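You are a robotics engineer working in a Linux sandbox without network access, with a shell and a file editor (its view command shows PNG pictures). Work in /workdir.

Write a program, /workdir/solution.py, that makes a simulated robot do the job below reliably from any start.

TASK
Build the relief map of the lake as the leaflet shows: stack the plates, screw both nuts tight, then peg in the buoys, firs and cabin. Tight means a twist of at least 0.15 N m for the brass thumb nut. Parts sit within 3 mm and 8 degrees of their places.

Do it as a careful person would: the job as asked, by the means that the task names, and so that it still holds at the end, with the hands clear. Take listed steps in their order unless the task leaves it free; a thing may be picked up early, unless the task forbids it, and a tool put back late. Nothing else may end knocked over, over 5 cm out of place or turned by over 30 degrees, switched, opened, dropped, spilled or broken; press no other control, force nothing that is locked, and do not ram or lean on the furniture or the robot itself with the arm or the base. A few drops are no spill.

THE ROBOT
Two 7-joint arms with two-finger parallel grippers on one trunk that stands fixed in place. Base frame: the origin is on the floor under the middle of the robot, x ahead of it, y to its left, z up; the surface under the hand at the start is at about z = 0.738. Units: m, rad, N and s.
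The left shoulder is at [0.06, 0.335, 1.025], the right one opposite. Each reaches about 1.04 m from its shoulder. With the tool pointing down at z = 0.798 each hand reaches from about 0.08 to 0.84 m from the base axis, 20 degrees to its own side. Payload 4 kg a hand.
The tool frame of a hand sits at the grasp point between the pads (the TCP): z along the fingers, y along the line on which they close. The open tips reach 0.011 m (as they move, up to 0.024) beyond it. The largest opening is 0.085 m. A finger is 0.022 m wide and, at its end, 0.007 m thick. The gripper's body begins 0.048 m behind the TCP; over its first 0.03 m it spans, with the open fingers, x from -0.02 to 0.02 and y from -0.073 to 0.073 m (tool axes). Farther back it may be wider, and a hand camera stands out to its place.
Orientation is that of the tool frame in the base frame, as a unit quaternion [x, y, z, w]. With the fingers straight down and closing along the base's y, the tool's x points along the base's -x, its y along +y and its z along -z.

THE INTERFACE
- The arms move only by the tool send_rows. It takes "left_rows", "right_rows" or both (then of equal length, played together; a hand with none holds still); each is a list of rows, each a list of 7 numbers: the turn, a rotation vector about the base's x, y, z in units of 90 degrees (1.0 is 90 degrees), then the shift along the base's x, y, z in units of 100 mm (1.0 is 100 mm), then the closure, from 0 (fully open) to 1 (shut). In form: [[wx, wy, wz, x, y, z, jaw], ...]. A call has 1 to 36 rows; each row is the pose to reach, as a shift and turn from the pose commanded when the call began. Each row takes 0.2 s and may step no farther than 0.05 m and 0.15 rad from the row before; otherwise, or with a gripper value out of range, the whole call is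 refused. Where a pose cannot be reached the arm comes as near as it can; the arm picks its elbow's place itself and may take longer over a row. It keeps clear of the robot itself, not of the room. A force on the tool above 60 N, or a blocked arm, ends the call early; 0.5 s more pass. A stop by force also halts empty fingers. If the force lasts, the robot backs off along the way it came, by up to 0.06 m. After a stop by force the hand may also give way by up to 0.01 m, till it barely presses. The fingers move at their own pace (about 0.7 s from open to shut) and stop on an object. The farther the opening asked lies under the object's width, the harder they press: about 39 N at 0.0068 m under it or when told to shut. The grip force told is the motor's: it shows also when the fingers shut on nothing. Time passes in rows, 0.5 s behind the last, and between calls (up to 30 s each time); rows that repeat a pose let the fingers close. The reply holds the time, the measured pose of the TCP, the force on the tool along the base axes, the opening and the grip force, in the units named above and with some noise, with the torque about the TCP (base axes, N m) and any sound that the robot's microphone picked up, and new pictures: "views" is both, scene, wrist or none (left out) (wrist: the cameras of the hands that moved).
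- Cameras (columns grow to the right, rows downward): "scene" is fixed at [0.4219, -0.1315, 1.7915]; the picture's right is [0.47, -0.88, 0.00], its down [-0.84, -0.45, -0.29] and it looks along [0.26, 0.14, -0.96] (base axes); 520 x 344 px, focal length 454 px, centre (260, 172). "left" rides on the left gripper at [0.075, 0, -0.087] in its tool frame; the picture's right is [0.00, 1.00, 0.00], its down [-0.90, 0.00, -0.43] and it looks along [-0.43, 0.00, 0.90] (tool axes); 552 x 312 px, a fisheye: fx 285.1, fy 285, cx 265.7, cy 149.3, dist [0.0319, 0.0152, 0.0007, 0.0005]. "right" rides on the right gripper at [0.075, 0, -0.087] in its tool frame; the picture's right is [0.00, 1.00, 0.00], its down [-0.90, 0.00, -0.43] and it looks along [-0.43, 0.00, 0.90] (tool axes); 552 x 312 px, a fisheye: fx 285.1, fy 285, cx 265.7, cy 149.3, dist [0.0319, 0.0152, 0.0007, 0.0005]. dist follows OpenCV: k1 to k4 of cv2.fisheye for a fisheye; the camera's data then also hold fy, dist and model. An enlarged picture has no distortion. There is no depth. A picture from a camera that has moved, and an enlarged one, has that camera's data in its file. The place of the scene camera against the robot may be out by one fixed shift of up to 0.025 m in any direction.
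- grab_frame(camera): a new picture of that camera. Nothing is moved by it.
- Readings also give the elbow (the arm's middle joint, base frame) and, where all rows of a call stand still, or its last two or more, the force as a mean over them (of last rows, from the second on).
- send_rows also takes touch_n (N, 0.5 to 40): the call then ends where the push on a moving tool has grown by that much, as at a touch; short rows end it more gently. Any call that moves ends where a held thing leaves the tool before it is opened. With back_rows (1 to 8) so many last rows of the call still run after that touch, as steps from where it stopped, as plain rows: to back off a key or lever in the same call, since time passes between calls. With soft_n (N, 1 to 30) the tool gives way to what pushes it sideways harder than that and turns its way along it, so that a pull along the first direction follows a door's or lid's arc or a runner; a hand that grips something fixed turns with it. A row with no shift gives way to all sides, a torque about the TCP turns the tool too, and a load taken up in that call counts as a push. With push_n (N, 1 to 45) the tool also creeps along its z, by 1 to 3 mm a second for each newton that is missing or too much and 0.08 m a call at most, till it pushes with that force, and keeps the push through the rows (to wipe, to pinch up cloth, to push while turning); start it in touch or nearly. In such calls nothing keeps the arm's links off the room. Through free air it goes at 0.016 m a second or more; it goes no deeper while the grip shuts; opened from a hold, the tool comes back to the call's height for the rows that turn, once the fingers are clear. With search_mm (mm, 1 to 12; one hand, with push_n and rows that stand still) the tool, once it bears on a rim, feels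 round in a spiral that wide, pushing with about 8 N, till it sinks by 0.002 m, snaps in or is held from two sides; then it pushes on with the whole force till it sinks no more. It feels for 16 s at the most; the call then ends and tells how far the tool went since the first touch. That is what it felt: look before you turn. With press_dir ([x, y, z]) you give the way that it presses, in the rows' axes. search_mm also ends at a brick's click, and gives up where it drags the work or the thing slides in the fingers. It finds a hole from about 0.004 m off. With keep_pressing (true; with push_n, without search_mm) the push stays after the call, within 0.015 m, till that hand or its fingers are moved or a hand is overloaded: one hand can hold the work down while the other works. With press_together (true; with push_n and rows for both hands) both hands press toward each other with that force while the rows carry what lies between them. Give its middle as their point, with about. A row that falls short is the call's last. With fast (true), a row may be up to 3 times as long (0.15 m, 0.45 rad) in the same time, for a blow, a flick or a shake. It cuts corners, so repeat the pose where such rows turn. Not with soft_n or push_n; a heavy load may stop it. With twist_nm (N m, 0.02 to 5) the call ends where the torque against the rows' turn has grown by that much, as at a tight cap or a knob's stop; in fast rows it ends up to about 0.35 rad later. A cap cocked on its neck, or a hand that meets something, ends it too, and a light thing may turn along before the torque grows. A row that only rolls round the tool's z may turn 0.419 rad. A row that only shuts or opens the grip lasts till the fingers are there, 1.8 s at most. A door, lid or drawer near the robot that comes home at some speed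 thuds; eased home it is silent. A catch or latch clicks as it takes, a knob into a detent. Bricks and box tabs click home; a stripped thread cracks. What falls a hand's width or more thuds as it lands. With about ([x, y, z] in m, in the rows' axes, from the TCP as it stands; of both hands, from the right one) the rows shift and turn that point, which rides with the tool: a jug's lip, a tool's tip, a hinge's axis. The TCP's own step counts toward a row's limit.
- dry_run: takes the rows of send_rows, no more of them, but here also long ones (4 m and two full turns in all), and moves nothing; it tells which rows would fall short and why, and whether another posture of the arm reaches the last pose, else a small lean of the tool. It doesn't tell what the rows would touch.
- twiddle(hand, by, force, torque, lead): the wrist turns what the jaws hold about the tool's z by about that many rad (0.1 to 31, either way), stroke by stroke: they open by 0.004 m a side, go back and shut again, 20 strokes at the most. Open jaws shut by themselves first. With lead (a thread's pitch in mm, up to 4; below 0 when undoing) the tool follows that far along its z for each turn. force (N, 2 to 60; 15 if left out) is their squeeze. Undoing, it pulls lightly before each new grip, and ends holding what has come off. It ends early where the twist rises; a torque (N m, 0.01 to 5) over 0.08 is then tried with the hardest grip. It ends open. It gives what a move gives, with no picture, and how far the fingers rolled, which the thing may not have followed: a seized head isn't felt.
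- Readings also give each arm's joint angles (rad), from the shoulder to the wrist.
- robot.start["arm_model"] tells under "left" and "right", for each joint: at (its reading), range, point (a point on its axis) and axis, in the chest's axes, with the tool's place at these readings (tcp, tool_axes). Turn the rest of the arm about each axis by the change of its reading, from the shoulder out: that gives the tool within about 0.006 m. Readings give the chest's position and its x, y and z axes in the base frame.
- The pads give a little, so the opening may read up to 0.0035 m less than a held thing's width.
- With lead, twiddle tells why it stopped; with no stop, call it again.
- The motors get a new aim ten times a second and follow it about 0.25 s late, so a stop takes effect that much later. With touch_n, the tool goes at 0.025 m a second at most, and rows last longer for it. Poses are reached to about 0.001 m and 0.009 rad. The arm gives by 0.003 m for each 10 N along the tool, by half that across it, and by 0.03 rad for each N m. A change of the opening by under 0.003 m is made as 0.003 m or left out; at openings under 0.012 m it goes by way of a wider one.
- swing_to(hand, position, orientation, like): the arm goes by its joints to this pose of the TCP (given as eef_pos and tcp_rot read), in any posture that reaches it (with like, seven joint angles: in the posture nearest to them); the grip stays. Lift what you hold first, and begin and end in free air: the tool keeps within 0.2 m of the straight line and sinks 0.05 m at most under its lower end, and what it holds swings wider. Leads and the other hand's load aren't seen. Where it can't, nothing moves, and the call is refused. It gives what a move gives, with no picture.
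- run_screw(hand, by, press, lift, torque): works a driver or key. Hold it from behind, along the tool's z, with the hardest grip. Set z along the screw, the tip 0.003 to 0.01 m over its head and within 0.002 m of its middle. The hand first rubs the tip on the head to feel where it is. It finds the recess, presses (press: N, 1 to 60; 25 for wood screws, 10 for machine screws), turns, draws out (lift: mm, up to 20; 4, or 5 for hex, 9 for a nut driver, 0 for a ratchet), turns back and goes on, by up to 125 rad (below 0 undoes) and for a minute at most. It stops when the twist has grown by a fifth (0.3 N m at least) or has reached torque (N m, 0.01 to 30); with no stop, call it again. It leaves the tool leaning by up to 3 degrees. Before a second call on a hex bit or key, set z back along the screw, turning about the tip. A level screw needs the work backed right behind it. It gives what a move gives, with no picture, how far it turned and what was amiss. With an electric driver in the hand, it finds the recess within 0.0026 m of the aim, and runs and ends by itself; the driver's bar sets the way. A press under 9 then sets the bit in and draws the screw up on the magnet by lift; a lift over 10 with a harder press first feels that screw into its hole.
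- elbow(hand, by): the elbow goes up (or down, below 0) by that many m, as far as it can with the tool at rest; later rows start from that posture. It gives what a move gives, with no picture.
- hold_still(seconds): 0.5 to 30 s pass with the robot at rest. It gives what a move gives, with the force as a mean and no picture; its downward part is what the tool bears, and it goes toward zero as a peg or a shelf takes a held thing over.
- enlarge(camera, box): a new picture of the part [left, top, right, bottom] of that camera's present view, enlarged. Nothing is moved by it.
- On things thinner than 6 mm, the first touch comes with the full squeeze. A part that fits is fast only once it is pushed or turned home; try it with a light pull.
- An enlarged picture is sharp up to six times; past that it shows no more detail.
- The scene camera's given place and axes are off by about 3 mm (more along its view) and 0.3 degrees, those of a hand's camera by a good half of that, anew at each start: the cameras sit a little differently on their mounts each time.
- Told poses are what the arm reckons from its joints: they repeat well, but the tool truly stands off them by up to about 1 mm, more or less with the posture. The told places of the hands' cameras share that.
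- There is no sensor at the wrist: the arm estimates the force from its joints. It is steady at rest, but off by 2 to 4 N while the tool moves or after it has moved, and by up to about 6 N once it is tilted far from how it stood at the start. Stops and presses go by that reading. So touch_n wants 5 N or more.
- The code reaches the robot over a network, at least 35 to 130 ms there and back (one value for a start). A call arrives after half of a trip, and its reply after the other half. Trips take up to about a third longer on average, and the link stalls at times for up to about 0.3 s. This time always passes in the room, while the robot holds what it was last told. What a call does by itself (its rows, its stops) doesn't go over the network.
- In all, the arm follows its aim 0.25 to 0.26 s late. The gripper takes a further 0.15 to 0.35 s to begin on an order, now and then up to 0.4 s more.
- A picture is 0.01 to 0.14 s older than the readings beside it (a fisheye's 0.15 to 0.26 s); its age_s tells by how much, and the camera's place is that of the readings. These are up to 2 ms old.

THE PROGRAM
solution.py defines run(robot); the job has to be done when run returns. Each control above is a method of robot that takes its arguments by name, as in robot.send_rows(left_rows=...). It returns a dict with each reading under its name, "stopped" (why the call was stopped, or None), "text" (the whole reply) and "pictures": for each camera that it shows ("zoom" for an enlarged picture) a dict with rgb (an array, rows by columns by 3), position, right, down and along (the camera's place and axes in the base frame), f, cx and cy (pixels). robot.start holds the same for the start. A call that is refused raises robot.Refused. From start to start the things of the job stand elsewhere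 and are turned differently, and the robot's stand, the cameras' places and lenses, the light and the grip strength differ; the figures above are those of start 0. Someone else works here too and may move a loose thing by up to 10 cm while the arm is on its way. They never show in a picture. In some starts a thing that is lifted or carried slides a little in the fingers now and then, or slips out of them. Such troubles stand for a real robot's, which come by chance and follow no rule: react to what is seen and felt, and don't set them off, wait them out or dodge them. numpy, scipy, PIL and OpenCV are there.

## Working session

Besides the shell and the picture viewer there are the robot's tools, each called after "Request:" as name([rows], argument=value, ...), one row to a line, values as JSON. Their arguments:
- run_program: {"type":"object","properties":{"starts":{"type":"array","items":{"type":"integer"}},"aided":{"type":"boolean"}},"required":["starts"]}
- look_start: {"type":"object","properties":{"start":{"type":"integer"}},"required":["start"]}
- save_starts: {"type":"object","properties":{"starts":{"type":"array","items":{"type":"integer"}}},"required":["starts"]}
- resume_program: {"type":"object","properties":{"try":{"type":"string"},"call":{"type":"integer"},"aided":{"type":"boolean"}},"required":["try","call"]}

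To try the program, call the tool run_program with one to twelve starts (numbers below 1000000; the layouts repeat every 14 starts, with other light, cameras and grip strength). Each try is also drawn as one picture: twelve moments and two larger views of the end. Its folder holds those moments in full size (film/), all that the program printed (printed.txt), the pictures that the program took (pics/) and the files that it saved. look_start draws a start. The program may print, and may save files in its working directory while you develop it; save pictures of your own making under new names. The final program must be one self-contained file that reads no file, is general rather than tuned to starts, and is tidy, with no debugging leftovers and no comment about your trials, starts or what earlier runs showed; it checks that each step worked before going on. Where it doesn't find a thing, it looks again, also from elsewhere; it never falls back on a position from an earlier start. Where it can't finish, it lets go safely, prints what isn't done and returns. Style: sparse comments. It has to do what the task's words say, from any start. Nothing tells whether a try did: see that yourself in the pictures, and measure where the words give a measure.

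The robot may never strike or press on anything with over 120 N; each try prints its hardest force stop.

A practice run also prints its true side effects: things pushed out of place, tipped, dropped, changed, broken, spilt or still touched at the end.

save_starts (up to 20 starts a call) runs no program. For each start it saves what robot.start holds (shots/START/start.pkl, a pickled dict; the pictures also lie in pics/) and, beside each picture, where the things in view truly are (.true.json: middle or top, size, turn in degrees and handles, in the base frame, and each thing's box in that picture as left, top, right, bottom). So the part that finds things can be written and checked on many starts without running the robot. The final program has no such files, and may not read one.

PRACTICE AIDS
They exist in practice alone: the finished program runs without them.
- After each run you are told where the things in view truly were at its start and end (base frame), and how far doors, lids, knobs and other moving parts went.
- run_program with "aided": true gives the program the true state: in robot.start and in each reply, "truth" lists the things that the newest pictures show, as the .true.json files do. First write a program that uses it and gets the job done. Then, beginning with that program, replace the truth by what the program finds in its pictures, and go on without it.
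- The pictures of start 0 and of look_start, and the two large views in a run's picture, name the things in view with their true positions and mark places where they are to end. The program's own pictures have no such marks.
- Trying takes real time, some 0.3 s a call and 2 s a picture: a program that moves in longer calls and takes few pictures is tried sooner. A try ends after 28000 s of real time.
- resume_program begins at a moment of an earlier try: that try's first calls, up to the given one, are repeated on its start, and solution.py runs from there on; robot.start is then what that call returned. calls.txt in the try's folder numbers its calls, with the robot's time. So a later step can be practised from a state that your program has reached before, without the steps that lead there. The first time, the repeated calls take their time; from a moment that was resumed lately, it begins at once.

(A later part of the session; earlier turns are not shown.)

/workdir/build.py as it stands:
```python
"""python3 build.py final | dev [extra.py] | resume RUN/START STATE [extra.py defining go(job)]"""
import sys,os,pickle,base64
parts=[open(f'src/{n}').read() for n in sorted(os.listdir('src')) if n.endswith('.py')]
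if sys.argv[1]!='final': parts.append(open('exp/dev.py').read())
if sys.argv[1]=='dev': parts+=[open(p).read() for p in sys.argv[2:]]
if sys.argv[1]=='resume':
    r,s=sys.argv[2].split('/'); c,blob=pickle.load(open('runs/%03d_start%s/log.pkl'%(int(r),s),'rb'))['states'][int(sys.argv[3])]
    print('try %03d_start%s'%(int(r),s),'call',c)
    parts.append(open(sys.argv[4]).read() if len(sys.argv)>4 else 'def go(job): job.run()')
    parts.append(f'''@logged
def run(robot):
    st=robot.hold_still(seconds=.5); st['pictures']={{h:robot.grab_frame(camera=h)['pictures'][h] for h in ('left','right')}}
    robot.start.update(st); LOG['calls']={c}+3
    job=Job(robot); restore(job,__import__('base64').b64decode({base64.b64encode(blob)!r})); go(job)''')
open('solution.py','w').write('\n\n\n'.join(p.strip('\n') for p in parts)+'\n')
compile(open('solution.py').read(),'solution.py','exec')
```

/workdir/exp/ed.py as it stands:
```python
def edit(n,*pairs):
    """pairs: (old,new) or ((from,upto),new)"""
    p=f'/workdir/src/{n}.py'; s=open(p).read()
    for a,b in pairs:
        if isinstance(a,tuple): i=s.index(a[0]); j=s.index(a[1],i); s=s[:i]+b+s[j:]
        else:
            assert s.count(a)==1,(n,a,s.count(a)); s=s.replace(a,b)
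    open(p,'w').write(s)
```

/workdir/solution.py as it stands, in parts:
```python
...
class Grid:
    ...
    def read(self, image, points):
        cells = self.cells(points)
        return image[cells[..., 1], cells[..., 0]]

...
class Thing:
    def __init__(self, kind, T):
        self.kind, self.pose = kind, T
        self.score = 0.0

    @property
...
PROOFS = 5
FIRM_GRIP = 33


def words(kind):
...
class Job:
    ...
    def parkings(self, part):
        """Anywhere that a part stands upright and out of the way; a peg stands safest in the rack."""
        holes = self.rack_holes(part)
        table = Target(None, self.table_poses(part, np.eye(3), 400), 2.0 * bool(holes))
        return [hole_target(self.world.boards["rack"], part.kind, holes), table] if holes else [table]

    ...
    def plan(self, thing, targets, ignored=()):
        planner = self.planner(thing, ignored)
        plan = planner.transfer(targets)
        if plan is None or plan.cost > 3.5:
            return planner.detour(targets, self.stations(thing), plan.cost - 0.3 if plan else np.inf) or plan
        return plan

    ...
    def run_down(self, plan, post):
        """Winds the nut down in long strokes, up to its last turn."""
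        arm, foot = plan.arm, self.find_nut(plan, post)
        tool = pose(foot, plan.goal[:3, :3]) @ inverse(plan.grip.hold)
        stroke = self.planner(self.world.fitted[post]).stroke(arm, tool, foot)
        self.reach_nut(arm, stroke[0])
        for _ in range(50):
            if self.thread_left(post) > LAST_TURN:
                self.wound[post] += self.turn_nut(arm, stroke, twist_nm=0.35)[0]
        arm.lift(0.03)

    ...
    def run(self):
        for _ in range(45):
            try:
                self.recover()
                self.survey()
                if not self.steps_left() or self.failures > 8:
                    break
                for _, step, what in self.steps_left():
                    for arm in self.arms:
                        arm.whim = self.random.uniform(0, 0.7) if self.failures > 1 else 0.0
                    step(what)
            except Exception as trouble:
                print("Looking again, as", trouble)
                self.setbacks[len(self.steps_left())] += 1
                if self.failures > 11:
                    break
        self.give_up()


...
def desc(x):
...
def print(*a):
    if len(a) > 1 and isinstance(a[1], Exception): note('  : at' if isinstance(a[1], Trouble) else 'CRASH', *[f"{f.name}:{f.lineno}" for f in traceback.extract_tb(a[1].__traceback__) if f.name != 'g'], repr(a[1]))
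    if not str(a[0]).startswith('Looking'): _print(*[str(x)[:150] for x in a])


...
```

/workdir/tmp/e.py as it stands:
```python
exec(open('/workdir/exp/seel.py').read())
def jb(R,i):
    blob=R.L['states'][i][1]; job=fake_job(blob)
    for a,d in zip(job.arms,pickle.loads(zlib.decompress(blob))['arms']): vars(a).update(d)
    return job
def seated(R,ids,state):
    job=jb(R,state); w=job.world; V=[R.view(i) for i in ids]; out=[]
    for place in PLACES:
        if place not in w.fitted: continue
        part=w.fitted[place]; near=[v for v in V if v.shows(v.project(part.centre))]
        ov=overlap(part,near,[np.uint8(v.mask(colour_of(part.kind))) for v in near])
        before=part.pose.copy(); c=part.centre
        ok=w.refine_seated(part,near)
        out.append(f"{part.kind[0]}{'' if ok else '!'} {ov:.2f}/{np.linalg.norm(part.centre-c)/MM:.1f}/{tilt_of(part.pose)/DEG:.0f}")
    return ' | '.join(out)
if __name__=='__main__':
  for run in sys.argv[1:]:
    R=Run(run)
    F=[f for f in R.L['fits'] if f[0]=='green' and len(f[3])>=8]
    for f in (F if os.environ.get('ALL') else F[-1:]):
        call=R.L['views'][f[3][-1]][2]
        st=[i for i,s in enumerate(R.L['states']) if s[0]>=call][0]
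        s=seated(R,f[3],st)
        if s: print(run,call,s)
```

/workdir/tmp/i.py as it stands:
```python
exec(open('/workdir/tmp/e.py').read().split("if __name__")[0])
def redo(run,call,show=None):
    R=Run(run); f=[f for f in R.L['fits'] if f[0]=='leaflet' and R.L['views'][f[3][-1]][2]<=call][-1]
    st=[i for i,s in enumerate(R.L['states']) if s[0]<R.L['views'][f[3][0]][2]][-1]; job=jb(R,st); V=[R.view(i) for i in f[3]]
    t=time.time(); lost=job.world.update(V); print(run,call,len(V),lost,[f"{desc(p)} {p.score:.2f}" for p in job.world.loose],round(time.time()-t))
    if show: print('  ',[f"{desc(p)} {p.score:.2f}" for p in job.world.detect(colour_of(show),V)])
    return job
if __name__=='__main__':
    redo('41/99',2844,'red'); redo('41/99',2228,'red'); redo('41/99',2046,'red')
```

```bash
cd /workdir && cat > tmp/ed1.py <<'E'
exec(open('exp/ed.py').read())
edit('d_world',('        self.score = 0.0\n','        self.score = 1.0\n'))
edit('g_job',('FIRM_GRIP = 33\n','FIRM_GRIP = 33\nRETRIES = 11\n'),('for _ in range(45):','for _ in range(50):'),('self.failures > 8:','self.failures > RETRIES:'),('self.failures > 11:','self.failures > RETRIES + 3:'))
E
python3 tmp/ed1.py; cat > tmp/j.py <<'E'
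exec(open('/workdir/tmp/i.py').read().split("\nif __name__")[0])
job=redo('41/102',2545); p=job.world.loose[0]
pl=job.plan(p,job.parkings(p)); print(desc(pl))
E
python3 tmp/j.py; python3 build.py final; wc -l solution.py; python3 -m pyflakes solution.py 2>&1 | head; grep -n '#\|"""' solution.py | cut -c1-150 | sed 's/  */ /g'
```

```text
41/102 2545 12 [] ['red@[715, 263, 763]tilt18 0.75'] 3
[left c1.4 g1.3 w12 h-38 l3 -> rack [541, 247] h-11 l-15]
2200 solution.py
python3.13: No module named pyflakes
1:"""Builds the lake relief map: plates, thumb nuts, buoys, firs and cabin."""
22: """A step did not go as planned."""
25:# Poses are 4x4 matrices.
92: """Fingers down, camera on the side of heading; lean swings the fingers that way."""
114: """What shows of a part, given in mm: convex solids, and flat outlines with their colour inside or outside."""
129:# The kit, in mm, with x along a board's length and z up from a part's foot.
151:# The leaflet's places: part, plate, hole.
217:# The room that a thing takes, as convex solids.
228:# How a part can come to rest: turns about its x and y, in degrees.
231:# Where a part may be gripped: between which heights, and its widths by its turn in the hand.
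236:# The hand, in the tool frame.
268:# Mean and spread of log(R/G), log(B/G) and log(G), with the table as the white balance.
297: """Gives each pixel on a blurred edge the value of the nearer side."""
305: """How the commonest wood-like tone in the view differs from the table's."""
319: """A pinhole picture, the poses of tool and camera, and the solids that hide parts of it."""
373: # Highlights on brass lose their colour, and those on yellow paint look like brass.
385: """Offsets along the outward normals at which a region of these colours ends; nan for none."""
397: # Wood, cut edges and shadows differ only along this direction.
403: # A round part loses its colour towards its rim.
422: """Points on a closed polygon, spaced evenly in the picture, with their pixels and outward normals."""
437: """The visible edges of a shape at pose T, as (points, pixels, normals, colours)."""
460: """Moves a shape onto its edges in the views; gives the pose and the share of its edges that agree.
463: """
491: # Neighbouring edge points err together, so many of them count as few.
501: """Square cells over the table; rows run along the base's y and columns along its x."""
521: """Raises the cells under a convex solid to its top."""
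529: """The mean of the images, laid on the level z."""
552: """Where the evidence for a board should and should not be, in mm about the middle of the picture."""
602: """The pose of a thing turned by R that rests on the level with its middle over xy."""
608: """Moves a part, at its height, until the middle of its coloured area lies on the pixel."""
617: """Intersection over union between a part's expected picture and the pixels of its colour near it."""
637: """Above zero if the views see a nut's hole in the face that looks along -z of this pose, below if they see none."""
649: """A nut's outline is the same either way up; its hole tells which."""
655: """Where things are believed to be."""
681: """Finds a board anywhere in the views; gives its pose and how well it fits."""
707: """Looks for a board where it was, then anywhere; tells whether it was found."""
724: """Notes a new pose; what is stacked with the board or pegged into it goes along."""
737: """Fits the edges of a board that nothing above it hides."""
757: """From some slants a lying part looks like a standing one, so it is also tried as it was believed to rest."""
784: """The rings, printed round the holes, that share a buoy's colour."""
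797: """The places and seated pegs within reach of a point, the nearest first."""
802: """The heights on which something could stand at the point and round it."""
820: """Parts that could stand or lie where a view shows a spot of their colour."""
836: """Parts at any tilt, at the depth on which the views agree."""
848: """The part that best explains a spot of colour in one view, or None."""
862: """Where a view shows a colour that nothing fixed accounts for."""
870: # The lake's floor is as grey as a shaded white buoy, and brass looks brown down there.
876: """The kinds that a spot of colour could be, as they are not all known to be elsewhere."""
882: """All loose parts of a colour that the views show."""
925: """Forgets what has left its seat; once no loose part can hide a peg, a lean shows as well."""
935: """Finds everything anew; gives the names of what was not found."""
955: """The height of whatever is uppermost, cell by cell."""
974: """Shares of a way that is so many full steps long, with a soft start and end."""
1016: """Whether the elbow hangs to one side, or the wrist is bent the wrong way round."""
1029: """Joint angles, with the elbow up, for an array of tool poses."""
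1046: """How awkward each tool pose is; infinite where it is out of reach. A whim favours some other heading."""
1055: """The pose, moved towards the shoulder as far as it lies beyond the arm's length."""
1060: """The poses up to the largest turn that one call can tell."""
1072: """Sends the poses as rows; gives why the move ended early, or None."""
1083: """A move through free air, which has to end at its last pose."""
1088: # The readings scatter round the commanded pose.
1095: """A slow move that may end at a touch; gives how far above the goal it ended."""
1104: """Goes up as far as the arm allows."""
1110: """Rolls what is between the open fingers clockwise; tells whether it withstood the torque."""
1127: """Heads for a pose by the wrist's joints, so as to get there in the usual posture."""
1154: """Poses that lead over to the goal, turning the way that the wrist allows."""
1170: """An enlarged square picture; its sides and middle row are given as tangents."""
1191: """Takes the white balance from the table, and the camera's true place from the open fingers."""
1215: """A thing's pose in the tool frame, and its width between the fingers."""
1228: """Poses, in a board's frame, any of which will do; entry is the height there at which the thing meets its seat."""
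1259: """The poses in which a thing looks the same as at T."""
1281: """One finger in the lake and the other on the outer edge."""
1312: """Points on those faces of the hand's boxes that can look down."""
1327: """A cost for how near each tool pose comes to other things; infinite where it touches."""
1336: """The least of the costs once crowding is added, and its index."""
1350: """The cheapest choice without its leading cost, or None if there is none to be had."""
1356: """The cost of reaching a thing, for each grip and each of its poses."""
1369: """What it costs an arm to hold a thing at a target, grip by grip; crowding is added on demand."""
1387: """Chooses grips and ways for one thing among all the others."""
1406: """Next to the thing, the height at which it was seen counts for more than that of its support."""
1426: """The best way to bring the thing to one of the targets in one go, or None."""
1444: """The parts that the hand would come too near."""
1450: """The share of the part that taller things hide from a camera."""
1456: """The tool pose, or another from above which the part shows better."""
1469: """Which of the target's poses suits the thing as it is held, or None."""
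1475: """Poses in which the thing, turned in one of these ways, would lie on the bare table with room round it."""
1484: """A tool pose near by that sets the load down on the table, however it is held."""
1497: """Poses of a clockwise turn about an upright axis, through the tool pose, as long as arm and room allow."""
1508: """The most upright tool pose that has a nut on its axis, with the pads as deep as the plate allows."""
1519: """An arm, a pose of its shut fingers in a plate's lake, and a free way to draw the plate within reach."""
1545: """An arm, a pose of its shut fingers beside a hemmed-in part, and a way to push the part into the open."""
1568: """An arm, a pose and an opening at which its fingers sink deepest astride a part, drawing it off the wall."""
1590: """The first leg of the best way by one of the stations, or None."""
1606: """The height of the tool at which hand and load clear everything along a path."""
1627: """A part in one of these holes, or near enough to drop the rest of the way."""
1647: # Moving and looking
1656: """Rises, and crosses over to stand at least so far above the goal."""
1679: """Pictures of one half of the table."""
1696: """Finds everything, from further viewpoints if need be; gives what stays unseen."""
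1707: """Views from either side, above a tool pose."""
1725: # Choosing
1740: """Anywhere that a part stands upright and out of the way; a peg stands safest in the rack."""
1746: """Places where a thing can be put down to be gripped anew; what stands on its head goes on its side."""
1761: """Gives a plan, after clearing away the parts that would spoil it."""
1772: # Taking and putting
1800: """One view tells little about a small part's distance, so that is kept."""
1809: """Sees how the load sits in the fingers; tells whether it has stayed as it was."""
1825: """Chooses a way to get at a thing, takes a close look, and chooses again."""
1845: """Feels its way down either side of a sunken part, and lifts it out."""
1861: """Gets a thing that offers no good grip to a better place, pulling out again any peg that hems it in."""
1877: """Takes a thing up so that it can go to one of the targets, by way of other places if need be."""
1904: """Carries the load over its place and takes a close look at both; a plate hides its place."""
1916: """Brings the load to a pose and sees that it is there."""
1925: """Lowers the load about so far into its seat, feeling round the place seen; gives the seated tool pose."""
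1944: """Lowers a plate down both posts, easing it over the step where stud meets post; tells whether it got there."""
1971: """A peg is pressed home before it is let go, as it may bounce out of its hole."""
1986: # The steps
1992: """The loose parts that lie on a plate or the base, or stand by them."""
2033: """Measures the stack, and a part that should be on it; tells whether the part is there."""
2064: """About how far the nut has yet to be turned."""
2068: """Looks at a nut on its post; gives the point on the plate under it."""
2084: """One stroke with the hardest grip, and back with open fingers; gives the angle and the grip's force."""
2095: """Winds the nut down in long strokes, up to its last turn."""
2106: """Fingers that slip early pass on more twist in a quick stroke than in a slow one."""
2114: """Short rolls, lest the stack turn along, until the nut withstands the twist; tells whether it does."""
2146: # The whole job
2157: """How often the present step has gone wrong."""
2161: """Empties both hands and takes them clear."""
2171: """Lowers whatever is still held until it rests, and lets go of it."""
```

```bash
cd /workdir && python3 - <<'E'
import ast,builtins,re
src=open('solution.py').read(); t=ast.parse(src)
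words=re.findall(r'[A-Za-z_]\w*',src)
from collections import Counter
c=Counter(words)
defs=set()
for n in ast.walk(t):
    if isinstance(n,(ast.FunctionDef,ast.ClassDef)): defs.add(n.name)
    elif isinstance(n,ast.Name) and isinstance(n.ctx,ast.Store): defs.add(n.id)
    elif isinstance(n,ast.alias): defs.add(n.asname or n.name)
    elif isinstance(n,ast.arg): defs.add(n.arg)
    elif isinstance(n,ast.ExceptHandler) and n.name: defs.add(n.name)
print('once',[d for d in defs if c[d]<2])
print('undefined',{n.id for n in ast.walk(t) if isinstance(n,ast.Name) and n.id not in defs and not hasattr(builtins,n.id)})
import symtable
g={s.get_name() for s in symtable.symtable(src,'s','exec').get_symbols() if s.is_assigned() or s.is_imported()}
def walk(tb):
    for s in tb.get_symbols():
        if s.is_global() and s.get_name() not in g and not hasattr(builtins,s.get_name()): print('global?',tb.get_name(),s.get_name())
    for ch in tb.get_children(): walk(ch)
walk(symtable.symtable(src,'s','exec'))
print(max(map(len,src.split('\n'))), 'open(' in src, [l for l in src.split('\n') if 'print(' in l])
E
head -22 solution.py; cp -r src src_run42; cp solution.py tmp/solution_run42.py
```

```text
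once []
undefined set()
global? top self
133 False ['                print("Looking again, as", trouble)', '    print("Not done: " + ", ".join(text for text, _, _ in job.steps_left()) if job.steps_left() else "The map is built.")']
"""Builds the lake relief map: plates, thumb nuts, buoys, firs and cabin."""
import copy
import itertools
from collections import Counter
from contextlib import suppress
from dataclasses import dataclass
from functools import cache, cached_property

import cv2
import numpy as np
from numpy.linalg import inv as inverse
from scipy.ndimage import gaussian_filter1d, maximum_filter1d, uniform_filter1d
from scipy.spatial.distance import cdist
from scipy.spatial.transform import Rotation

MM = 0.001
DEG = np.pi / 180
UP = np.array([0.0, 0.0, 1.0])


class Trouble(Exception):
    """A step did not go as planned."""
```

Request:
run_program(starts=[112,113,114,115,116,117,118,119,120,121,122,123])

```text
start 112: the program ran to its end; ended at 4032 s after 2549 calls; force stops 0; side effects: none; picture: runs/042_start112/film.png
truly, at the start (base frame, m): purple contour plate middle [0.766, 0.263, 0.748], turned -93.0 degrees; blue contour plate middle [0.593, -0.233, 0.748], turned -89.0 degrees; teal contour plate middle [0.529, 0.28, 0.748], turned -78.0 degrees; green contour plate middle [0.766, -0.238, 0.748], turned -91.0 degrees; red buoy peg middle [0.827, 0.2, 0.769], turned 18.0 degrees; red buoy peg middle [0.534, -0.228, 0.769], turned 159.0 degrees; yellow buoy peg middle [0.741, -0.25, 0.761], turned -12.0 degrees; yellow buoy peg middle [0.587, -0.306, 0.769], turned 55.0 degrees; white buoy peg middle [0.646, 0.104, 0.761], turned 138.0 degrees; white buoy peg middle [0.608, 0.026, 0.75], turned -106.0 degrees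; little fir middle [0.57, 0.324, 0.771], turned -88.0 degrees; little fir middle [0.499, -0.107, 0.763], turned -160.0 degrees; little fir middle [0.674, -0.106, 0.763], turned -1.0 degrees; little cabin middle [0.459, -0.152, 0.757], turned 30.0 degrees; brass thumb nut middle [0.712, -0.397, 0.751], turned -166.0 degrees; brass thumb nut middle [0.642, -0.39, 0.751], turned 160.0 degrees
truly, at the end (base frame, m): purple contour plate middle [0.739, 0.018, 0.762], turned -89.0 degrees; blue contour plate middle [0.739, 0.018, 0.77], turned -90.0 degrees; teal contour plate middle [0.738, 0.018, 0.778], turned -90.0 degrees; green contour plate middle [0.738, 0.018, 0.786], turned -90.0 degrees; red buoy peg middle [0.732, 0.056, 0.784], turned -56.0 degrees; red buoy peg middle [0.773, -0.016, 0.792], turned -156.0 degrees; yellow buoy peg middle [0.734, -0.037, 0.784], turned 16.0 degrees; yellow buoy peg middle [0.778, 0.054, 0.792], turned -78.0 degrees; white buoy peg middle [0.748, 0.034, 0.776], turned 137.0 degrees; white buoy peg middle [0.712, -0.036, 0.792], turned -155.0 degrees; little fir middle [0.799, -0.034, 0.802], turned -107.0 degrees; little fir middle [0.714, 0.108, 0.802], turned 88.0 degrees; little fir middle [0.795, 0.106, 0.802], turned -61.0 degrees; little cabin middle [0.421, -0.08, 0.754], turned 13.0 degrees; brass thumb nut middle [0.683, 0.103, 0.796], turned -13.0 degrees; brass thumb nut middle [0.795, -0.066, 0.797], turned -13.0 degrees
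Looking again, as the right hand did not arrive: stopped in row 11 (right hand): the held thing left the tool; the commanded pose is now the measured one
Looking again, as the right hand did not arrive: stopped in row 9 (right hand): the held thing left the tool; the commanded pose is now the measured one
Looking again, as the right hand did not arrive: stopped in row 12 (right hand): the held thing left the tool; the commanded pose is now the measured one
Looking again, as the right arm was stopped: stopped in row 9 (right hand): the held thing left the tool; the commanded pose is now the measured one
Looking again, as the right arm was stopped: stopped in row 15 (right hand): the held thing left the tool; the commanded pose is now the measured one
Looking again, as there was no good grip on the fir
Looking again, as the cabin part is not where it was
Looking again, as no cabin is to be seen
Looking again, as no cabin is to be seen
Looking again, as no cabin is to be seen
Looking again, as no cabin is to be seen
Looking again, as no cabin is to be seen
Looking again, as no cabin is to be seen
Looking again, as no cabin is to be seen
Looking again, as no cabin is to be seen
Looking again, as no cabin is to be seen
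Looking again, as no cabin is to be seen
Looking again, as no cabin is to be seen
Not done: pegging a cabin into the green plate

start 113: the program ran to its end; ended at 2344 s after 1207 calls; force stops 0; side effects: none; picture: runs/042_start113/film.png
truly, at the start (base frame, m): purple contour plate middle [0.773, 0.362, 0.748], turned -94.0 degrees; blue contour plate middle [0.455, -0.16, 0.748], turned 17.0 degrees; teal contour plate middle [0.536, 0.373, 0.748], turned -102.0 degrees; green contour plate middle [0.766, -0.132, 0.748], turned -79.0 degrees; red buoy peg middle [0.827, 0.122, 0.761], turned -87.0 degrees; red buoy peg middle [0.537, 0.364, 0.75], turned -177.0 degrees; yellow buoy peg middle [0.631, 0.316, 0.75], turned -95.0 degrees; yellow buoy peg middle [0.831, -0.205, 0.769], turned -88.0 degrees; white buoy peg middle [0.573, 0.243, 0.75], turned 161.0 degrees; white buoy peg middle [0.581, 0.303, 0.769], turned -172.0 degrees; little fir middle [0.623, 0.109, 0.763], turned -56.0 degrees; little fir middle [0.621, -0.097, 0.763], turned -121.0 degrees; little fir middle [0.633, -0.034, 0.763], turned 80.0 degrees; little cabin middle [0.516, -0.143, 0.765], turned -106.0 degrees; brass thumb nut middle [0.674, -0.325, 0.751], turned -103.0 degrees; brass thumb nut middle [0.617, -0.295, 0.751], turned -115.0 degrees
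truly, at the end (base frame, m): purple contour plate middle [0.722, 0.119, 0.762], turned -93.0 degrees; blue contour plate middle [0.722, 0.119, 0.77], turned -93.0 degrees; teal contour plate middle [0.723, 0.119, 0.778], turned -93.0 degrees; green contour plate middle [0.721, 0.118, 0.786], turned -93.0 degrees; red buoy peg middle [0.718, 0.158, 0.784], turned -149.0 degrees; red buoy peg middle [0.755, 0.084, 0.792], turned 173.0 degrees; yellow buoy peg middle [0.765, 0.153, 0.792], turned -140.0 degrees; yellow buoy peg middle [0.714, 0.065, 0.784], turned -8.0 degrees; white buoy peg middle [0.692, 0.067, 0.792], turned 63.0 degrees; white buoy peg middle [0.731, 0.134, 0.776], turned -137.0 degrees; little fir middle [0.703, 0.21, 0.802], turned -45.0 degrees; little fir middle [0.778, 0.062, 0.802], turned -50.0 degrees; little fir middle [0.783, 0.203, 0.802], turned 107.0 degrees; little cabin middle [0.662, 0.04, 0.796], turned -94.0 degrees; brass thumb nut middle [0.672, 0.207, 0.797], turned 90.0 degrees; brass thumb nut middle [0.772, 0.031, 0.797], turned 28.0 degrees
Looking again, as the fir does not sit in its hole
The map is built.

start 114: the program ran to its end; ended at 4129 s after 2510 calls; force stops 0; side effects: none; picture: runs/042_start114/film.png
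truly, at the start (base frame, m): purple contour plate middle [0.765, 0.38, 0.753], turned -93.0 degrees; blue contour plate middle [0.558, -0.143, 0.753], turned -62.0 degrees; teal contour plate middle [0.456, 0.39, 0.753], turned -111.0 degrees; green contour plate middle [0.762, -0.124, 0.753], turned -92.0 degrees; red buoy peg middle [0.708, 0.458, 0.774], turned 108.0 degrees; red buoy peg middle [0.616, -0.222, 0.774], turned 72.0 degrees; yellow buoy peg middle [0.77, -0.047, 0.774], turned 61.0 degrees; yellow buoy peg middle [0.624, 0.058, 0.766], turned 148.0 degrees; white buoy peg middle [0.667, 0.261, 0.766], turned -52.0 degrees; white buoy peg middle [0.934, 0.406, 0.766], turned -50.0 degrees; little fir middle [0.672, -0.147, 0.757], turned -55.0 degrees; little fir middle [0.515, 0.033, 0.775], turned -50.0 degrees; little fir middle [0.614, 0.387, 0.768], turned -126.0 degrees; little cabin middle [0.709, 0.343, 0.77], turned -6.0 degrees; brass thumb nut middle [0.668, -0.303, 0.756], turned -89.0 degrees; brass thumb nut middle [0.453, -0.309, 0.756], turned 44.0 degrees
truly, at the end (base frame, m): purple contour plate middle [0.727, 0.107, 0.767], turned -90.0 degrees; blue contour plate middle [0.726, 0.108, 0.775], turned -90.0 degrees; teal contour plate middle [0.726, 0.108, 0.783], turned -90.0 degrees; green contour plate middle [0.727, 0.108, 0.791], turned -90.0 degrees; red buoy peg middle [0.761, 0.074, 0.797], turned 74.0 degrees; red buoy peg middle [0.72, 0.147, 0.789], turned 68.0 degrees; yellow buoy peg middle [0.721, 0.054, 0.789], turned 146.0 degrees; yellow buoy peg middle [0.766, 0.144, 0.797], turned -167.0 degrees; white buoy peg middle [0.736, 0.122, 0.781], turned -34.0 degrees; white buoy peg middle [0.7, 0.053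, 0.797], turned -54.0 degrees; little fir middle [0.703, 0.197, 0.807], turned 51.0 degrees; little fir middle [0.788, 0.055, 0.807], turned -94.0 degrees; little fir middle [0.784, 0.196, 0.807], turned -140.0 degrees; little cabin middle [0.36, -0.073, 0.76], turned -77.0 degrees; brass thumb nut middle [0.782, 0.022, 0.802], turned 77.0 degrees; brass thumb nut middle [0.672, 0.192, 0.802], turned 170.0 degrees
Looking again, as the nut is not tight
Looking again, as the left arm was stopped: stopped in row 8 (left hand): the held thing left the tool; the commanded pose is now the measured one
Looking again, as no cabin is to be seen
Looking again, as no cabin is to be seen
Looking again, as no cabin is to be seen
Looking again, as no cabin is to be seen
Looking again, as no cabin is to be seen
Looking again, as no cabin is to be seen
Looking again, as no cabin is to be seen
Looking again, as no cabin is to be seen
Looking again, as no cabin is to be seen
Looking again, as no cabin is to be seen
Looking again, as no cabin is to be seen
Not done: pegging a cabin into the green plate

start 115: the program ran to its end; ended at 2326 s after 1257 calls; force stops 0; side effects: none; picture: runs/042_start115/film.png
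truly, at the start (base frame, m): purple contour plate middle [0.803, 0.321, 0.752], turned -110.0 degrees; blue contour plate middle [0.529, -0.215, 0.752], turned -90.0 degrees; teal contour plate middle [0.612, 0.286, 0.752], turned -93.0 degrees; green contour plate middle [0.739, -0.197, 0.752], turned -96.0 degrees; red buoy peg middle [0.46, -0.202, 0.773], turned -173.0 degrees; red buoy peg middle [0.628, -0.133, 0.765], turned -177.0 degrees; yellow buoy peg middle [0.607, 0.267, 0.765], turned 115.0 degrees; yellow buoy peg middle [0.747, 0.316, 0.773], turned 170.0 degrees; white buoy peg middle [0.707, -0.1, 0.773], turned 83.0 degrees; white buoy peg middle [0.712, 0.273, 0.773], turned 126.0 degrees; little fir middle [0.44, 0.207, 0.767], turned 7.0 degrees; little fir middle [0.488, 0.091, 0.767], turned 61.0 degrees; little fir middle [0.475, 0.138, 0.767], turned -10.0 degrees; little cabin middle [0.445, -0.045, 0.761], turned 41.0 degrees; brass thumb nut middle [0.69, -0.385, 0.755], turned 129.0 degrees; brass thumb nut middle [0.57, -0.35, 0.755], turned 92.0 degrees
truly, at the end (base frame, m): purple contour plate middle [0.75, 0.034, 0.766], turned -94.0 degrees; blue contour plate middle [0.749, 0.035, 0.774], turned -94.0 degrees; teal contour plate middle [0.749, 0.036, 0.782], turned -94.0 degrees; green contour plate middle [0.749, 0.035, 0.79], turned -94.0 degrees; red buoy peg middle [0.782, 0.0, 0.796], turned -150.0 degrees; red buoy peg middle [0.745, 0.073, 0.788], turned 165.0 degrees; yellow buoy peg middle [0.791, 0.069, 0.796], turned 142.0 degrees; yellow buoy peg middle [0.74, -0.019, 0.788], turned 134.0 degrees; white buoy peg middle [0.76, 0.049, 0.78], turned 107.0 degrees; white buoy peg middle [0.719, -0.016, 0.796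], turned 104.0 degrees; little fir middle [0.805, -0.022, 0.806], turned -42.0 degrees; little fir middle [0.811, 0.119, 0.806], turned -173.0 degrees; little fir middle [0.731, 0.126, 0.806], turned 2.0 degrees; little cabin middle [0.689, -0.044, 0.8], turned 86.0 degrees; brass thumb nut middle [0.799, -0.053, 0.801], turned -59.0 degrees; brass thumb nut middle [0.699, 0.123, 0.801], turned -99.0 degrees
Looking again, as the fir does not go in
Looking again, as the fir does not sit in its hole
The map is built.

start 116: the program ran to its end; ended at 2475 s after 1316 calls; force stops 0; side effects: none; picture: runs/042_start116/film.png
truly, at the start (base frame, m): purple contour plate middle [0.734, 0.444, 0.742], turned -84.0 degrees; blue contour plate middle [0.473, -0.063, 0.742], turned -126.0 degrees; teal contour plate middle [0.505, 0.508, 0.742], turned -44.0 degrees; green contour plate middle [0.732, -0.077, 0.742], turned -81.0 degrees; red buoy peg middle [0.754, 0.373, 0.763], turned -109.0 degrees; red buoy peg middle [0.794, 0.394, 0.763], turned -23.0 degrees; yellow buoy peg middle [0.463, 0.453, 0.763], turned -94.0 degrees; yellow buoy peg middle [0.485, 0.139, 0.755], turned -176.0 degrees; white buoy peg middle [0.431, 0.079, 0.755], turned -151.0 degrees; white buoy peg middle [0.535, 0.418, 0.763], turned -172.0 degrees; little fir middle [0.458, -0.103, 0.765], turned -32.0 degrees; little fir middle [0.766, 0.074, 0.757], turned -93.0 degrees; little fir middle [0.655, -0.215, 0.757], turned -158.0 degrees; little cabin middle [0.425, 0.236, 0.751], turned 149.0 degrees; brass thumb nut middle [0.823, -0.227, 0.745], turned 133.0 degrees; brass thumb nut middle [0.754, -0.225, 0.745], turned 91.0 degrees
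truly, at the end (base frame, m): purple contour plate middle [0.728, 0.217, 0.756], turned -86.0 degrees; blue contour plate middle [0.727, 0.217, 0.764], turned -86.0 degrees; teal contour plate middle [0.727, 0.217, 0.772], turned -86.0 degrees; green contour plate middle [0.727, 0.217, 0.78], turned -86.0 degrees; red buoy peg middle [0.719, 0.255, 0.778], turned -176.0 degrees; red buoy peg middle [0.765, 0.186, 0.786], turned -28.0 degrees; yellow buoy peg middle [0.765, 0.255, 0.786], turned -100.0 degrees; yellow buoy peg middle [0.725, 0.162, 0.778], turned -98.0 degrees; white buoy peg middle [0.705, 0.161, 0.786], turned -132.0 degrees; white buoy peg middle [0.736, 0.233, 0.77], turned -148.0 degrees; little fir middle [0.791, 0.168, 0.796], turned 37.0 degrees; little fir middle [0.696, 0.304, 0.796], turned -24.0 degrees; little fir middle [0.778, 0.309, 0.796], turned -108.0 degrees; little cabin middle [0.679, 0.131, 0.79], turned 94.0 degrees; brass thumb nut middle [0.667, 0.298, 0.791], turned -51.0 degrees; brass thumb nut middle [0.788, 0.136, 0.791], turned 120.0 degrees
Looking again, as the left hand did not arrive: stopped in row 4 (left hand): the held thing left the tool; the commanded pose is now the measured one
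Looking again, as the fir does not sit in its hole
The map is built.

start 117: the program ran to its end; ended at 2462 s after 1266 calls; force stops 0; side effects: none; picture: runs/042_start117/film.png
truly, at the start (base frame, m): purple contour plate middle [0.75, 0.365, 0.735], turned -93.0 degrees; blue contour plate middle [0.527, -0.169, 0.735], turned -63.0 degrees; teal contour plate middle [0.527, 0.376, 0.735], turned 90.0 degrees; green contour plate middle [0.723, -0.135, 0.735], turned -92.0 degrees; red buoy peg middle [0.539, 0.226, 0.748], turned -149.0 degrees; red buoy peg middle [0.648, 0.356, 0.748], turned 106.0 degrees; yellow buoy peg middle [0.493, -0.139, 0.756], turned 57.0 degrees; yellow buoy peg middle [0.795, -0.062, 0.756], turned -50.0 degrees; white buoy peg middle [0.834, -0.067, 0.748], turned -160.0 degrees; white buoy peg middle [0.727, -0.035, 0.756], turned -7.0 degrees; little fir middle [0.64, 0.463, 0.75], turned 128.0 degrees; little fir middle [0.511, -0.218, 0.758], turned -15.0 degrees; little fir middle [0.711, 0.372, 0.758], turned 137.0 degrees; little cabin middle [0.72, 0.31, 0.753], turned -123.0 degrees; brass thumb nut middle [0.758, -0.3, 0.738], turned 140.0 degrees; brass thumb nut middle [0.558, -0.327, 0.738], turned -85.0 degrees
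truly, at the end (base frame, m): purple contour plate middle [0.712, 0.091, 0.749], turned -89.0 degrees; blue contour plate middle [0.711, 0.091, 0.757], turned -89.0 degrees; teal contour plate middle [0.711, 0.091, 0.765], turned -89.0 degrees; green contour plate middle [0.712, 0.091, 0.773], turned -89.0 degrees; red buoy peg middle [0.704, 0.13, 0.771], turned 167.0 degrees; red buoy peg middle [0.747, 0.058, 0.779], turned 76.0 degrees; yellow buoy peg middle [0.75, 0.128, 0.779], turned 102.0 degrees; yellow buoy peg middle [0.706, 0.037, 0.771], turned 28.0 degrees; white buoy peg middle [0.685, 0.037, 0.779], turned -114.0 degrees; white buoy peg middle [0.72, 0.106, 0.763], turned -34.0 degrees; little fir middle [0.768, 0.179, 0.789], turned 99.0 degrees; little fir middle [0.772, 0.038, 0.789], turned 3.0 degrees; little fir middle [0.687, 0.18, 0.789], turned 122.0 degrees; little cabin middle [0.658, 0.008, 0.784], turned -89.0 degrees; brass thumb nut middle [0.768, 0.007, 0.784], turned -86.0 degrees; brass thumb nut middle [0.655, 0.175, 0.784], turned 90.0 degrees
Looking again, as the left hand did not arrive: stopped in row 4 (left hand): the held thing left the tool; the commanded pose is now the measured one
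The map is built.

start 118: the program ran to its end; ended at 2181 s after 1100 calls; force stops 0; side effects: none; picture: runs/042_start118/film.png
truly, at the start (base frame, m): purple contour plate middle [0.773, 0.389, 0.739], turned -87.0 degrees; blue contour plate middle [0.565, -0.111, 0.739], turned -89.0 degrees; teal contour plate middle [0.556, 0.382, 0.739], turned -87.0 degrees; green contour plate middle [0.735, -0.117, 0.739], turned -87.0 degrees; red buoy peg middle [0.601, 0.473, 0.761], turned 18.0 degrees; red buoy peg middle [0.766, 0.257, 0.753], turned -115.0 degrees; yellow buoy peg middle [0.74, 0.006, 0.753], turned -58.0 degrees; yellow buoy peg middle [0.393, 0.254, 0.753], turned 37.0 degrees; white buoy peg middle [0.709, -0.292, 0.753], turned -178.0 degrees; white buoy peg middle [0.662, 0.418, 0.753], turned 147.0 degrees; little fir middle [0.82, 0.033, 0.755], turned -69.0 degrees; little fir middle [0.455, -0.201, 0.742], turned 116.0 degrees; little fir middle [0.623, -0.244, 0.755], turned 88.0 degrees; little cabin middle [0.751, 0.47, 0.757], turned 166.0 degrees; brass thumb nut middle [0.845, -0.176, 0.742], turned 101.0 degrees; brass thumb nut middle [0.712, -0.334, 0.742], turned 112.0 degrees
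truly, at the end (base frame, m): purple contour plate middle [0.713, 0.129, 0.753], turned -89.0 degrees; blue contour plate middle [0.713, 0.128, 0.761], turned -89.0 degrees; teal contour plate middle [0.712, 0.129, 0.769], turned -89.0 degrees; green contour plate middle [0.712, 0.129, 0.777], turned -89.0 degrees; red buoy peg middle [0.707, 0.167, 0.775], turned -55.0 degrees; red buoy peg middle [0.748, 0.096, 0.783], turned -130.0 degrees; yellow buoy peg middle [0.752, 0.165, 0.783], turned -116.0 degrees; yellow buoy peg middle [0.708, 0.074, 0.775], turned 97.0 degrees; white buoy peg middle [0.687, 0.075, 0.783], turned -115.0 degrees; white buoy peg middle [0.722, 0.144, 0.767], turned 177.0 degrees; little fir middle [0.768, 0.217, 0.793], turned -69.0 degrees; little fir middle [0.687, 0.219, 0.793], turned -32.0 degrees; little fir middle [0.773, 0.076, 0.793], turned 74.0 degrees; little cabin middle [0.658, 0.046, 0.788], turned 90.0 degrees; brass thumb nut middle [0.657, 0.213, 0.788], turned -129.0 degrees; brass thumb nut middle [0.769, 0.044, 0.788], turned -126.0 degrees
The map is built.

start 119: the program ran to its end; ended at 3321 s after 1757 calls; force stops 0; side effects: none; picture: runs/042_start119/film.png
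truly, at the start (base frame, m): purple contour plate middle [0.763, 0.337, 0.738], turned -87.0 degrees; blue contour plate middle [0.569, -0.178, 0.738], turned -88.0 degrees; teal contour plate middle [0.597, 0.315, 0.738], turned -86.0 degrees; green contour plate middle [0.76, -0.185, 0.738], turned -87.0 degrees; red buoy peg middle [0.607, -0.159, 0.759], turned 41.0 degrees; red buoy peg middle [0.597, 0.3, 0.751], turned -143.0 degrees; yellow buoy peg middle [0.504, 0.166, 0.751], turned -7.0 degrees; yellow buoy peg middle [0.655, -0.053, 0.751], turned 89.0 degrees; white buoy peg middle [0.662, 0.084, 0.751], turned 34.0 degrees; white buoy peg middle [0.547, -0.119, 0.759], turned -15.0 degrees; little fir middle [0.821, 0.278, 0.761], turned -11.0 degrees; little fir middle [0.452, -0.133, 0.753], turned -1.0 degrees; little fir middle [0.419, 0.041, 0.753], turned -46.0 degrees; little cabin middle [0.509, 0.124, 0.748], turned -163.0 degrees; brass thumb nut middle [0.882, -0.229, 0.741], turned 104.0 degrees; brass thumb nut middle [0.62, -0.316, 0.741], turned -17.0 degrees
truly, at the end (base frame, m): purple contour plate middle [0.752, 0.08, 0.752], turned -87.0 degrees; blue contour plate middle [0.751, 0.08, 0.76], turned -88.0 degrees; teal contour plate middle [0.751, 0.08, 0.768], turned -87.0 degrees; green contour plate middle [0.751, 0.08, 0.776], turned -88.0 degrees; red buoy peg middle [0.788, 0.048, 0.782], turned 127.0 degrees; red buoy peg middle [0.743, 0.117, 0.774], turned 155.0 degrees; yellow buoy peg middle [0.789, 0.117, 0.782], turned 71.0 degrees; yellow buoy peg middle [0.747, 0.024, 0.774], turned 122.0 degrees; white buoy peg middle [0.759, 0.095, 0.766], turned 51.0 degrees; white buoy peg middle [0.727, 0.024, 0.782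], turned -59.0 degrees; little fir middle [0.723, 0.169, 0.792], turned 117.0 degrees; little fir middle [0.813, 0.029, 0.792], turned 1.0 degrees; little fir middle [0.804, 0.17, 0.792], turned -58.0 degrees; little cabin middle [0.699, -0.004, 0.787], turned -88.0 degrees; brass thumb nut middle [0.693, 0.163, 0.787], turned -78.0 degrees; brass thumb nut middle [0.81, -0.003, 0.787], turned -109.0 degrees
Looking again, as the left hand did not arrive: something holds it back
Looking again, as the left hand did not arrive: something holds it back
Looking again, as the right hand did not arrive: stopped in row 11 (right hand): the held thing left the tool; the commanded pose is now the measured one
Looking again, as the nut does not go in
Looking again, as the nut is not to be seen on its post
Looking again, as there was no good grip on the fir
Looking again, as the right hand did not arrive: stopped in row 11 (right hand): the held thing left the tool; the commanded pose is now the measured one
Looking again, as the left hand did not arrive: stopped in row 35 (left hand): the held thing left the tool; the commanded pose is now the measured one
The map is built.

start 120: the program ran to its end; ended at 2641 s after 1273 calls; force stops 0; side effects: none; picture: runs/042_start120/film.png
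truly, at the start (base frame, m): purple contour plate middle [0.761, 0.3, 0.735], turned -95.0 degrees; blue contour plate middle [0.558, -0.206, 0.735], turned 81.0 degrees; teal contour plate middle [0.499, 0.336, 0.735], turned -151.0 degrees; green contour plate middle [0.743, -0.207, 0.735], turned -88.0 degrees; red buoy peg middle [0.812, 0.284, 0.756], turned -107.0 degrees; red buoy peg middle [0.69, 0.175, 0.748], turned 9.0 degrees; yellow buoy peg middle [0.822, 0.227, 0.756], turned -146.0 degrees; yellow buoy peg middle [0.584, 0.189, 0.748], turned 55.0 degrees; white buoy peg middle [0.756, -0.207, 0.748], turned 125.0 degrees; white buoy peg middle [0.469, 0.195, 0.748], turned -18.0 degrees; little fir middle [0.594, -0.077, 0.75], turned -17.0 degrees; little fir middle [0.598, -0.19, 0.758], turned 120.0 degrees; little fir middle [0.666, 0.284, 0.75], turned -104.0 degrees; little cabin middle [0.398, -0.04, 0.745], turned 92.0 degrees; brass thumb nut middle [0.612, -0.344, 0.738], turned -110.0 degrees; brass thumb nut middle [0.686, -0.404, 0.738], turned -119.0 degrees
truly, at the end (base frame, m): purple contour plate middle [0.72, 0.034, 0.749], turned -93.0 degrees; blue contour plate middle [0.719, 0.033, 0.757], turned -93.0 degrees; teal contour plate middle [0.72, 0.033, 0.765], turned -93.0 degrees; green contour plate middle [0.72, 0.034, 0.773], turned -93.0 degrees; red buoy peg middle [0.715, 0.072, 0.771], turned -173.0 degrees; red buoy peg middle [0.753, -0.002, 0.779], turned 38.0 degrees; yellow buoy peg middle [0.711, -0.021, 0.771], turned -180.0 degrees; yellow buoy peg middle [0.761, 0.067, 0.779], turned 67.0 degrees; white buoy peg middle [0.729, 0.048, 0.763], turned 138.0 degrees; white buoy peg middle [0.691, -0.019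, 0.779], turned -66.0 degrees; little fir middle [0.782, 0.119, 0.789], turned 11.0 degrees; little fir middle [0.778, -0.022, 0.789], turned 129.0 degrees; little fir middle [0.701, 0.124, 0.789], turned -125.0 degrees; little cabin middle [0.661, -0.046, 0.784], turned 87.0 degrees; brass thumb nut middle [0.771, -0.054, 0.784], turned 23.0 degrees; brass thumb nut middle [0.669, 0.121, 0.784], turned 66.0 degrees
The map is built.

start 121: the program ran to its end; ended at 2353 s after 1233 calls; force stops 0; side effects: none; picture: runs/042_start121/film.png
truly, at the start (base frame, m): purple contour plate middle [0.75, 0.392, 0.748], turned -88.0 degrees; blue contour plate middle [0.568, -0.187, 0.748], turned -103.0 degrees; teal contour plate middle [0.479, 0.311, 0.748], turned -169.0 degrees; green contour plate middle [0.76, -0.122, 0.748], turned -88.0 degrees; red buoy peg middle [0.577, -0.138, 0.77], turned -105.0 degrees; red buoy peg middle [0.634, 0.049, 0.762], turned 172.0 degrees; yellow buoy peg middle [0.445, 0.149, 0.762], turned -25.0 degrees; yellow buoy peg middle [0.695, 0.297, 0.77], turned 14.0 degrees; white buoy peg middle [0.609, -0.187, 0.77], turned -79.0 degrees; white buoy peg middle [0.519, 0.378, 0.77], turned 157.0 degrees; little fir middle [0.538, 0.307, 0.772], turned 120.0 degrees; little fir middle [0.498, 0.175, 0.764], turned 20.0 degrees; little fir middle [0.753, -0.086, 0.764], turned 46.0 degrees; little cabin middle [0.56, -0.038, 0.758], turned 174.0 degrees; brass thumb nut middle [0.814, -0.258, 0.751], turned 122.0 degrees; brass thumb nut middle [0.506, -0.348, 0.751], turned -33.0 degrees
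truly, at the end (base frame, m): purple contour plate middle [0.737, 0.099, 0.762], turned -90.0 degrees; blue contour plate middle [0.737, 0.099, 0.77], turned -90.0 degrees; teal contour plate middle [0.737, 0.098, 0.778], turned -90.0 degrees; green contour plate middle [0.737, 0.098, 0.786], turned -90.0 degrees; red buoy peg middle [0.772, 0.065, 0.792], turned -91.0 degrees; red buoy peg middle [0.731, 0.137, 0.784], turned 143.0 degrees; yellow buoy peg middle [0.777, 0.134, 0.792], turned -42.0 degrees; yellow buoy peg middle [0.732, 0.044, 0.784], turned 44.0 degrees; white buoy peg middle [0.711, 0.044, 0.792], turned -48.0 degrees; white buoy peg middle [0.746, 0.114, 0.776], turned 128.0 degrees; little fir middle [0.794, 0.186, 0.802], turned 107.0 degrees; little fir middle [0.713, 0.188, 0.802], turned 20.0 degrees; little fir middle [0.798, 0.045, 0.802], turned 60.0 degrees; little cabin middle [0.683, 0.016, 0.797], turned -90.0 degrees; brass thumb nut middle [0.792, 0.014, 0.797], turned -87.0 degrees; brass thumb nut middle [0.682, 0.184, 0.797], turned 172.0 degrees
Looking again, as the left hand did not arrive: something holds it back
Looking again, as the left hand did not arrive: something holds it back
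The map is built.

start 122: the program ran to its end; ended at 3040 s after 1623 calls; force stops 0; side effects: none; picture: runs/042_start122/film.png
truly, at the start (base frame, m): purple contour plate middle [0.786, 0.292, 0.752], turned -88.0 degrees; blue contour plate middle [0.572, -0.25, 0.752], turned -93.0 degrees; teal contour plate middle [0.585, 0.283, 0.752], turned -116.0 degrees; green contour plate middle [0.787, -0.286, 0.752], turned -175.0 degrees; red buoy peg middle [0.795, 0.377, 0.773], turned -16.0 degrees; red buoy peg middle [0.851, 0.047, 0.765], turned 127.0 degrees; yellow buoy peg middle [0.685, 0.256, 0.765], turned -35.0 degrees; yellow buoy peg middle [0.616, 0.259, 0.773], turned 60.0 degrees; white buoy peg middle [0.65, -0.057, 0.765], turned -148.0 degrees; white buoy peg middle [0.46, 0.245, 0.765], turned -169.0 degrees; little fir middle [0.67, 0.303, 0.775], turned 90.0 degrees; little fir middle [0.604, -0.345, 0.775], turned 180.0 degrees; little fir middle [0.464, 0.101, 0.767], turned 156.0 degrees; little cabin middle [0.661, -0.192, 0.759], turned 170.0 degrees; brass thumb nut middle [0.689, -0.453, 0.755], turned 113.0 degrees; brass thumb nut middle [0.555, -0.396, 0.755], turned -102.0 degrees
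truly, at the end (base frame, m): purple contour plate middle [0.744, 0.034, 0.766], turned -93.0 degrees; blue contour plate middle [0.744, 0.034, 0.774], turned -93.0 degrees; teal contour plate middle [0.744, 0.034, 0.782], turned -93.0 degrees; green contour plate middle [0.745, 0.034, 0.79], turned -93.0 degrees; red buoy peg middle [0.74, 0.072, 0.788], turned -79.0 degrees; red buoy peg middle [0.776, -0.001, 0.796], turned 169.0 degrees; yellow buoy peg middle [0.786, 0.068, 0.796], turned -8.0 degrees; yellow buoy peg middle [0.735, -0.02, 0.788], turned 27.0 degrees; white buoy peg middle [0.715, -0.018, 0.796], turned -180.0 degrees; white buoy peg middle [0.754, 0.048, 0.78], turned -172.0 degrees; little fir middle [0.802, -0.022, 0.806], turned 55.0 degrees; little fir middle [0.726, 0.126, 0.806], turned -137.0 degrees; little fir middle [0.807, 0.118, 0.806], turned 166.0 degrees; little cabin middle [0.685, -0.045, 0.8], turned -93.0 degrees; brass thumb nut middle [0.795, -0.054, 0.801], turned 25.0 degrees; brass thumb nut middle [0.694, 0.121, 0.801], turned 66.0 degrees
Looking again, as the right hand did not arrive: stopped in row 8 (right hand): the held thing left the tool; the commanded pose is now the measured one
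Looking again, as the right arm was stopped: stopped in row 8 (right hand): the held thing left the tool; the commanded pose is now the measured one
Looking again, as the right hand did not arrive: stopped in row 8 (right hand): the held thing left the tool; the commanded pose is now the measured one
Looking again, as there was no good grip on the red buoy
Looking again, as the fir does not go in
Looking again, as the fir does not sit in its hole
The map is built.

start 123: the program ran to its end; ended at 2551 s after 1511 calls; force stops 0; side effects: relief nut1 on the floor; picture: runs/042_start123/film.png
truly, at the start (base frame, m): purple contour plate middle [0.741, 0.312, 0.735], turned -100.0 degrees; blue contour plate middle [0.571, -0.248, 0.735], turned -89.0 degrees; teal contour plate middle [0.492, 0.258, 0.735], turned -166.0 degrees; green contour plate middle [0.732, -0.241, 0.735], turned -90.0 degrees; red buoy peg middle [0.611, -0.122, 0.737], turned -1.0 degrees; red buoy peg middle [0.503, 0.096, 0.748], turned 152.0 degrees; yellow buoy peg middle [0.621, -0.103, 0.748], turned 102.0 degrees; yellow buoy peg middle [0.605, -0.28, 0.756], turned 56.0 degrees; white buoy peg middle [0.478, 0.054, 0.748], turned -4.0 degrees; white buoy peg middle [0.578, 0.314, 0.756], turned -63.0 degrees; little fir middle [0.69, 0.275, 0.758], turned -138.0 degrees; little fir middle [0.732, -0.26, 0.738], turned 127.0 degrees; little fir middle [0.716, -0.105, 0.75], turned -149.0 degrees; little cabin middle [0.561, 0.165, 0.745], turned -119.0 degrees; brass thumb nut middle [0.442, -0.324, 0.738], turned -14.0 degrees; brass thumb nut middle [0.743, -0.489, 0.738], turned -58.0 degrees
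truly, at the end (base frame, m): purple contour plate middle [0.739, 0.026, 0.749], turned -90.0 degrees; blue contour plate middle [0.74, 0.026, 0.757], turned -89.0 degrees; teal contour plate middle [0.74, 0.027, 0.765], turned -89.0 degrees; green contour plate middle [0.74, 0.027, 0.773], turned -89.0 degrees; red buoy peg middle [0.611, -0.122, 0.737], turned -1.0 degrees; red buoy peg middle [0.503, 0.096, 0.748], turned 152.0 degrees; yellow buoy peg middle [0.621, -0.103, 0.748], turned 102.0 degrees; yellow buoy peg middle [0.596, -0.018, 0.755], turned 86.0 degrees; white buoy peg middle [0.478, 0.054, 0.748], turned -4.0 degrees; white buoy peg middle [0.596, 0.024, 0.755], turned -92.0 degrees; little fir middle [0.553, 0.065, 0.757], turned -167.0 degrees; little fir middle [0.732, -0.26, 0.738], turned 127.0 degrees; little fir middle [0.716, -0.105, 0.75], turned -149.0 degrees; little cabin middle [0.561, 0.165, 0.745], turned -119.0 degrees; brass thumb nut middle [0.683, 0.111, 0.784], turned 95.0 degrees; brass thumb nut middle [0.993, -0.445, 0.001], turned -52.0 degrees
Looking again, as the left hand did not arrive: stopped in row 5 (left hand): the held thing left the tool; the commanded pose is now the measured one
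Looking again, as the right hand did not arrive: stopped in row 7 (right hand): the held thing left the tool; the commanded pose is now the measured one
Looking again, as the right arm was stopped: stopped in row 18 (right hand): the held thing left the tool; the commanded pose is now the measured one
Looking again, as no nut is to be seen
Looking again, as no nut is to be seen
Looking again, as no nut is to be seen
Looking again, as no nut is to be seen
Looking again, as no nut is to be seen
Looking again, as no nut is to be seen
Looking again, as no nut is to be seen
Looking again, as there is no way to get at the nut
Looking again, as no nut is to be seen
Looking again, as no nut is to be seen
Not done: tightening a nut, pegging a white buoy into the purple plate, pegging a red buoy into the blue plate, pegging a yellow buoy into the blue plate, pegging a white buoy into the teal plate, pegging a red buoy into the teal plate, pegging a yellow buoy into the teal plate, pegging a fir into the green plate, pegging a fir into the green plate, pegging a fir into the green plate, pegging a cabin into the green plate
```

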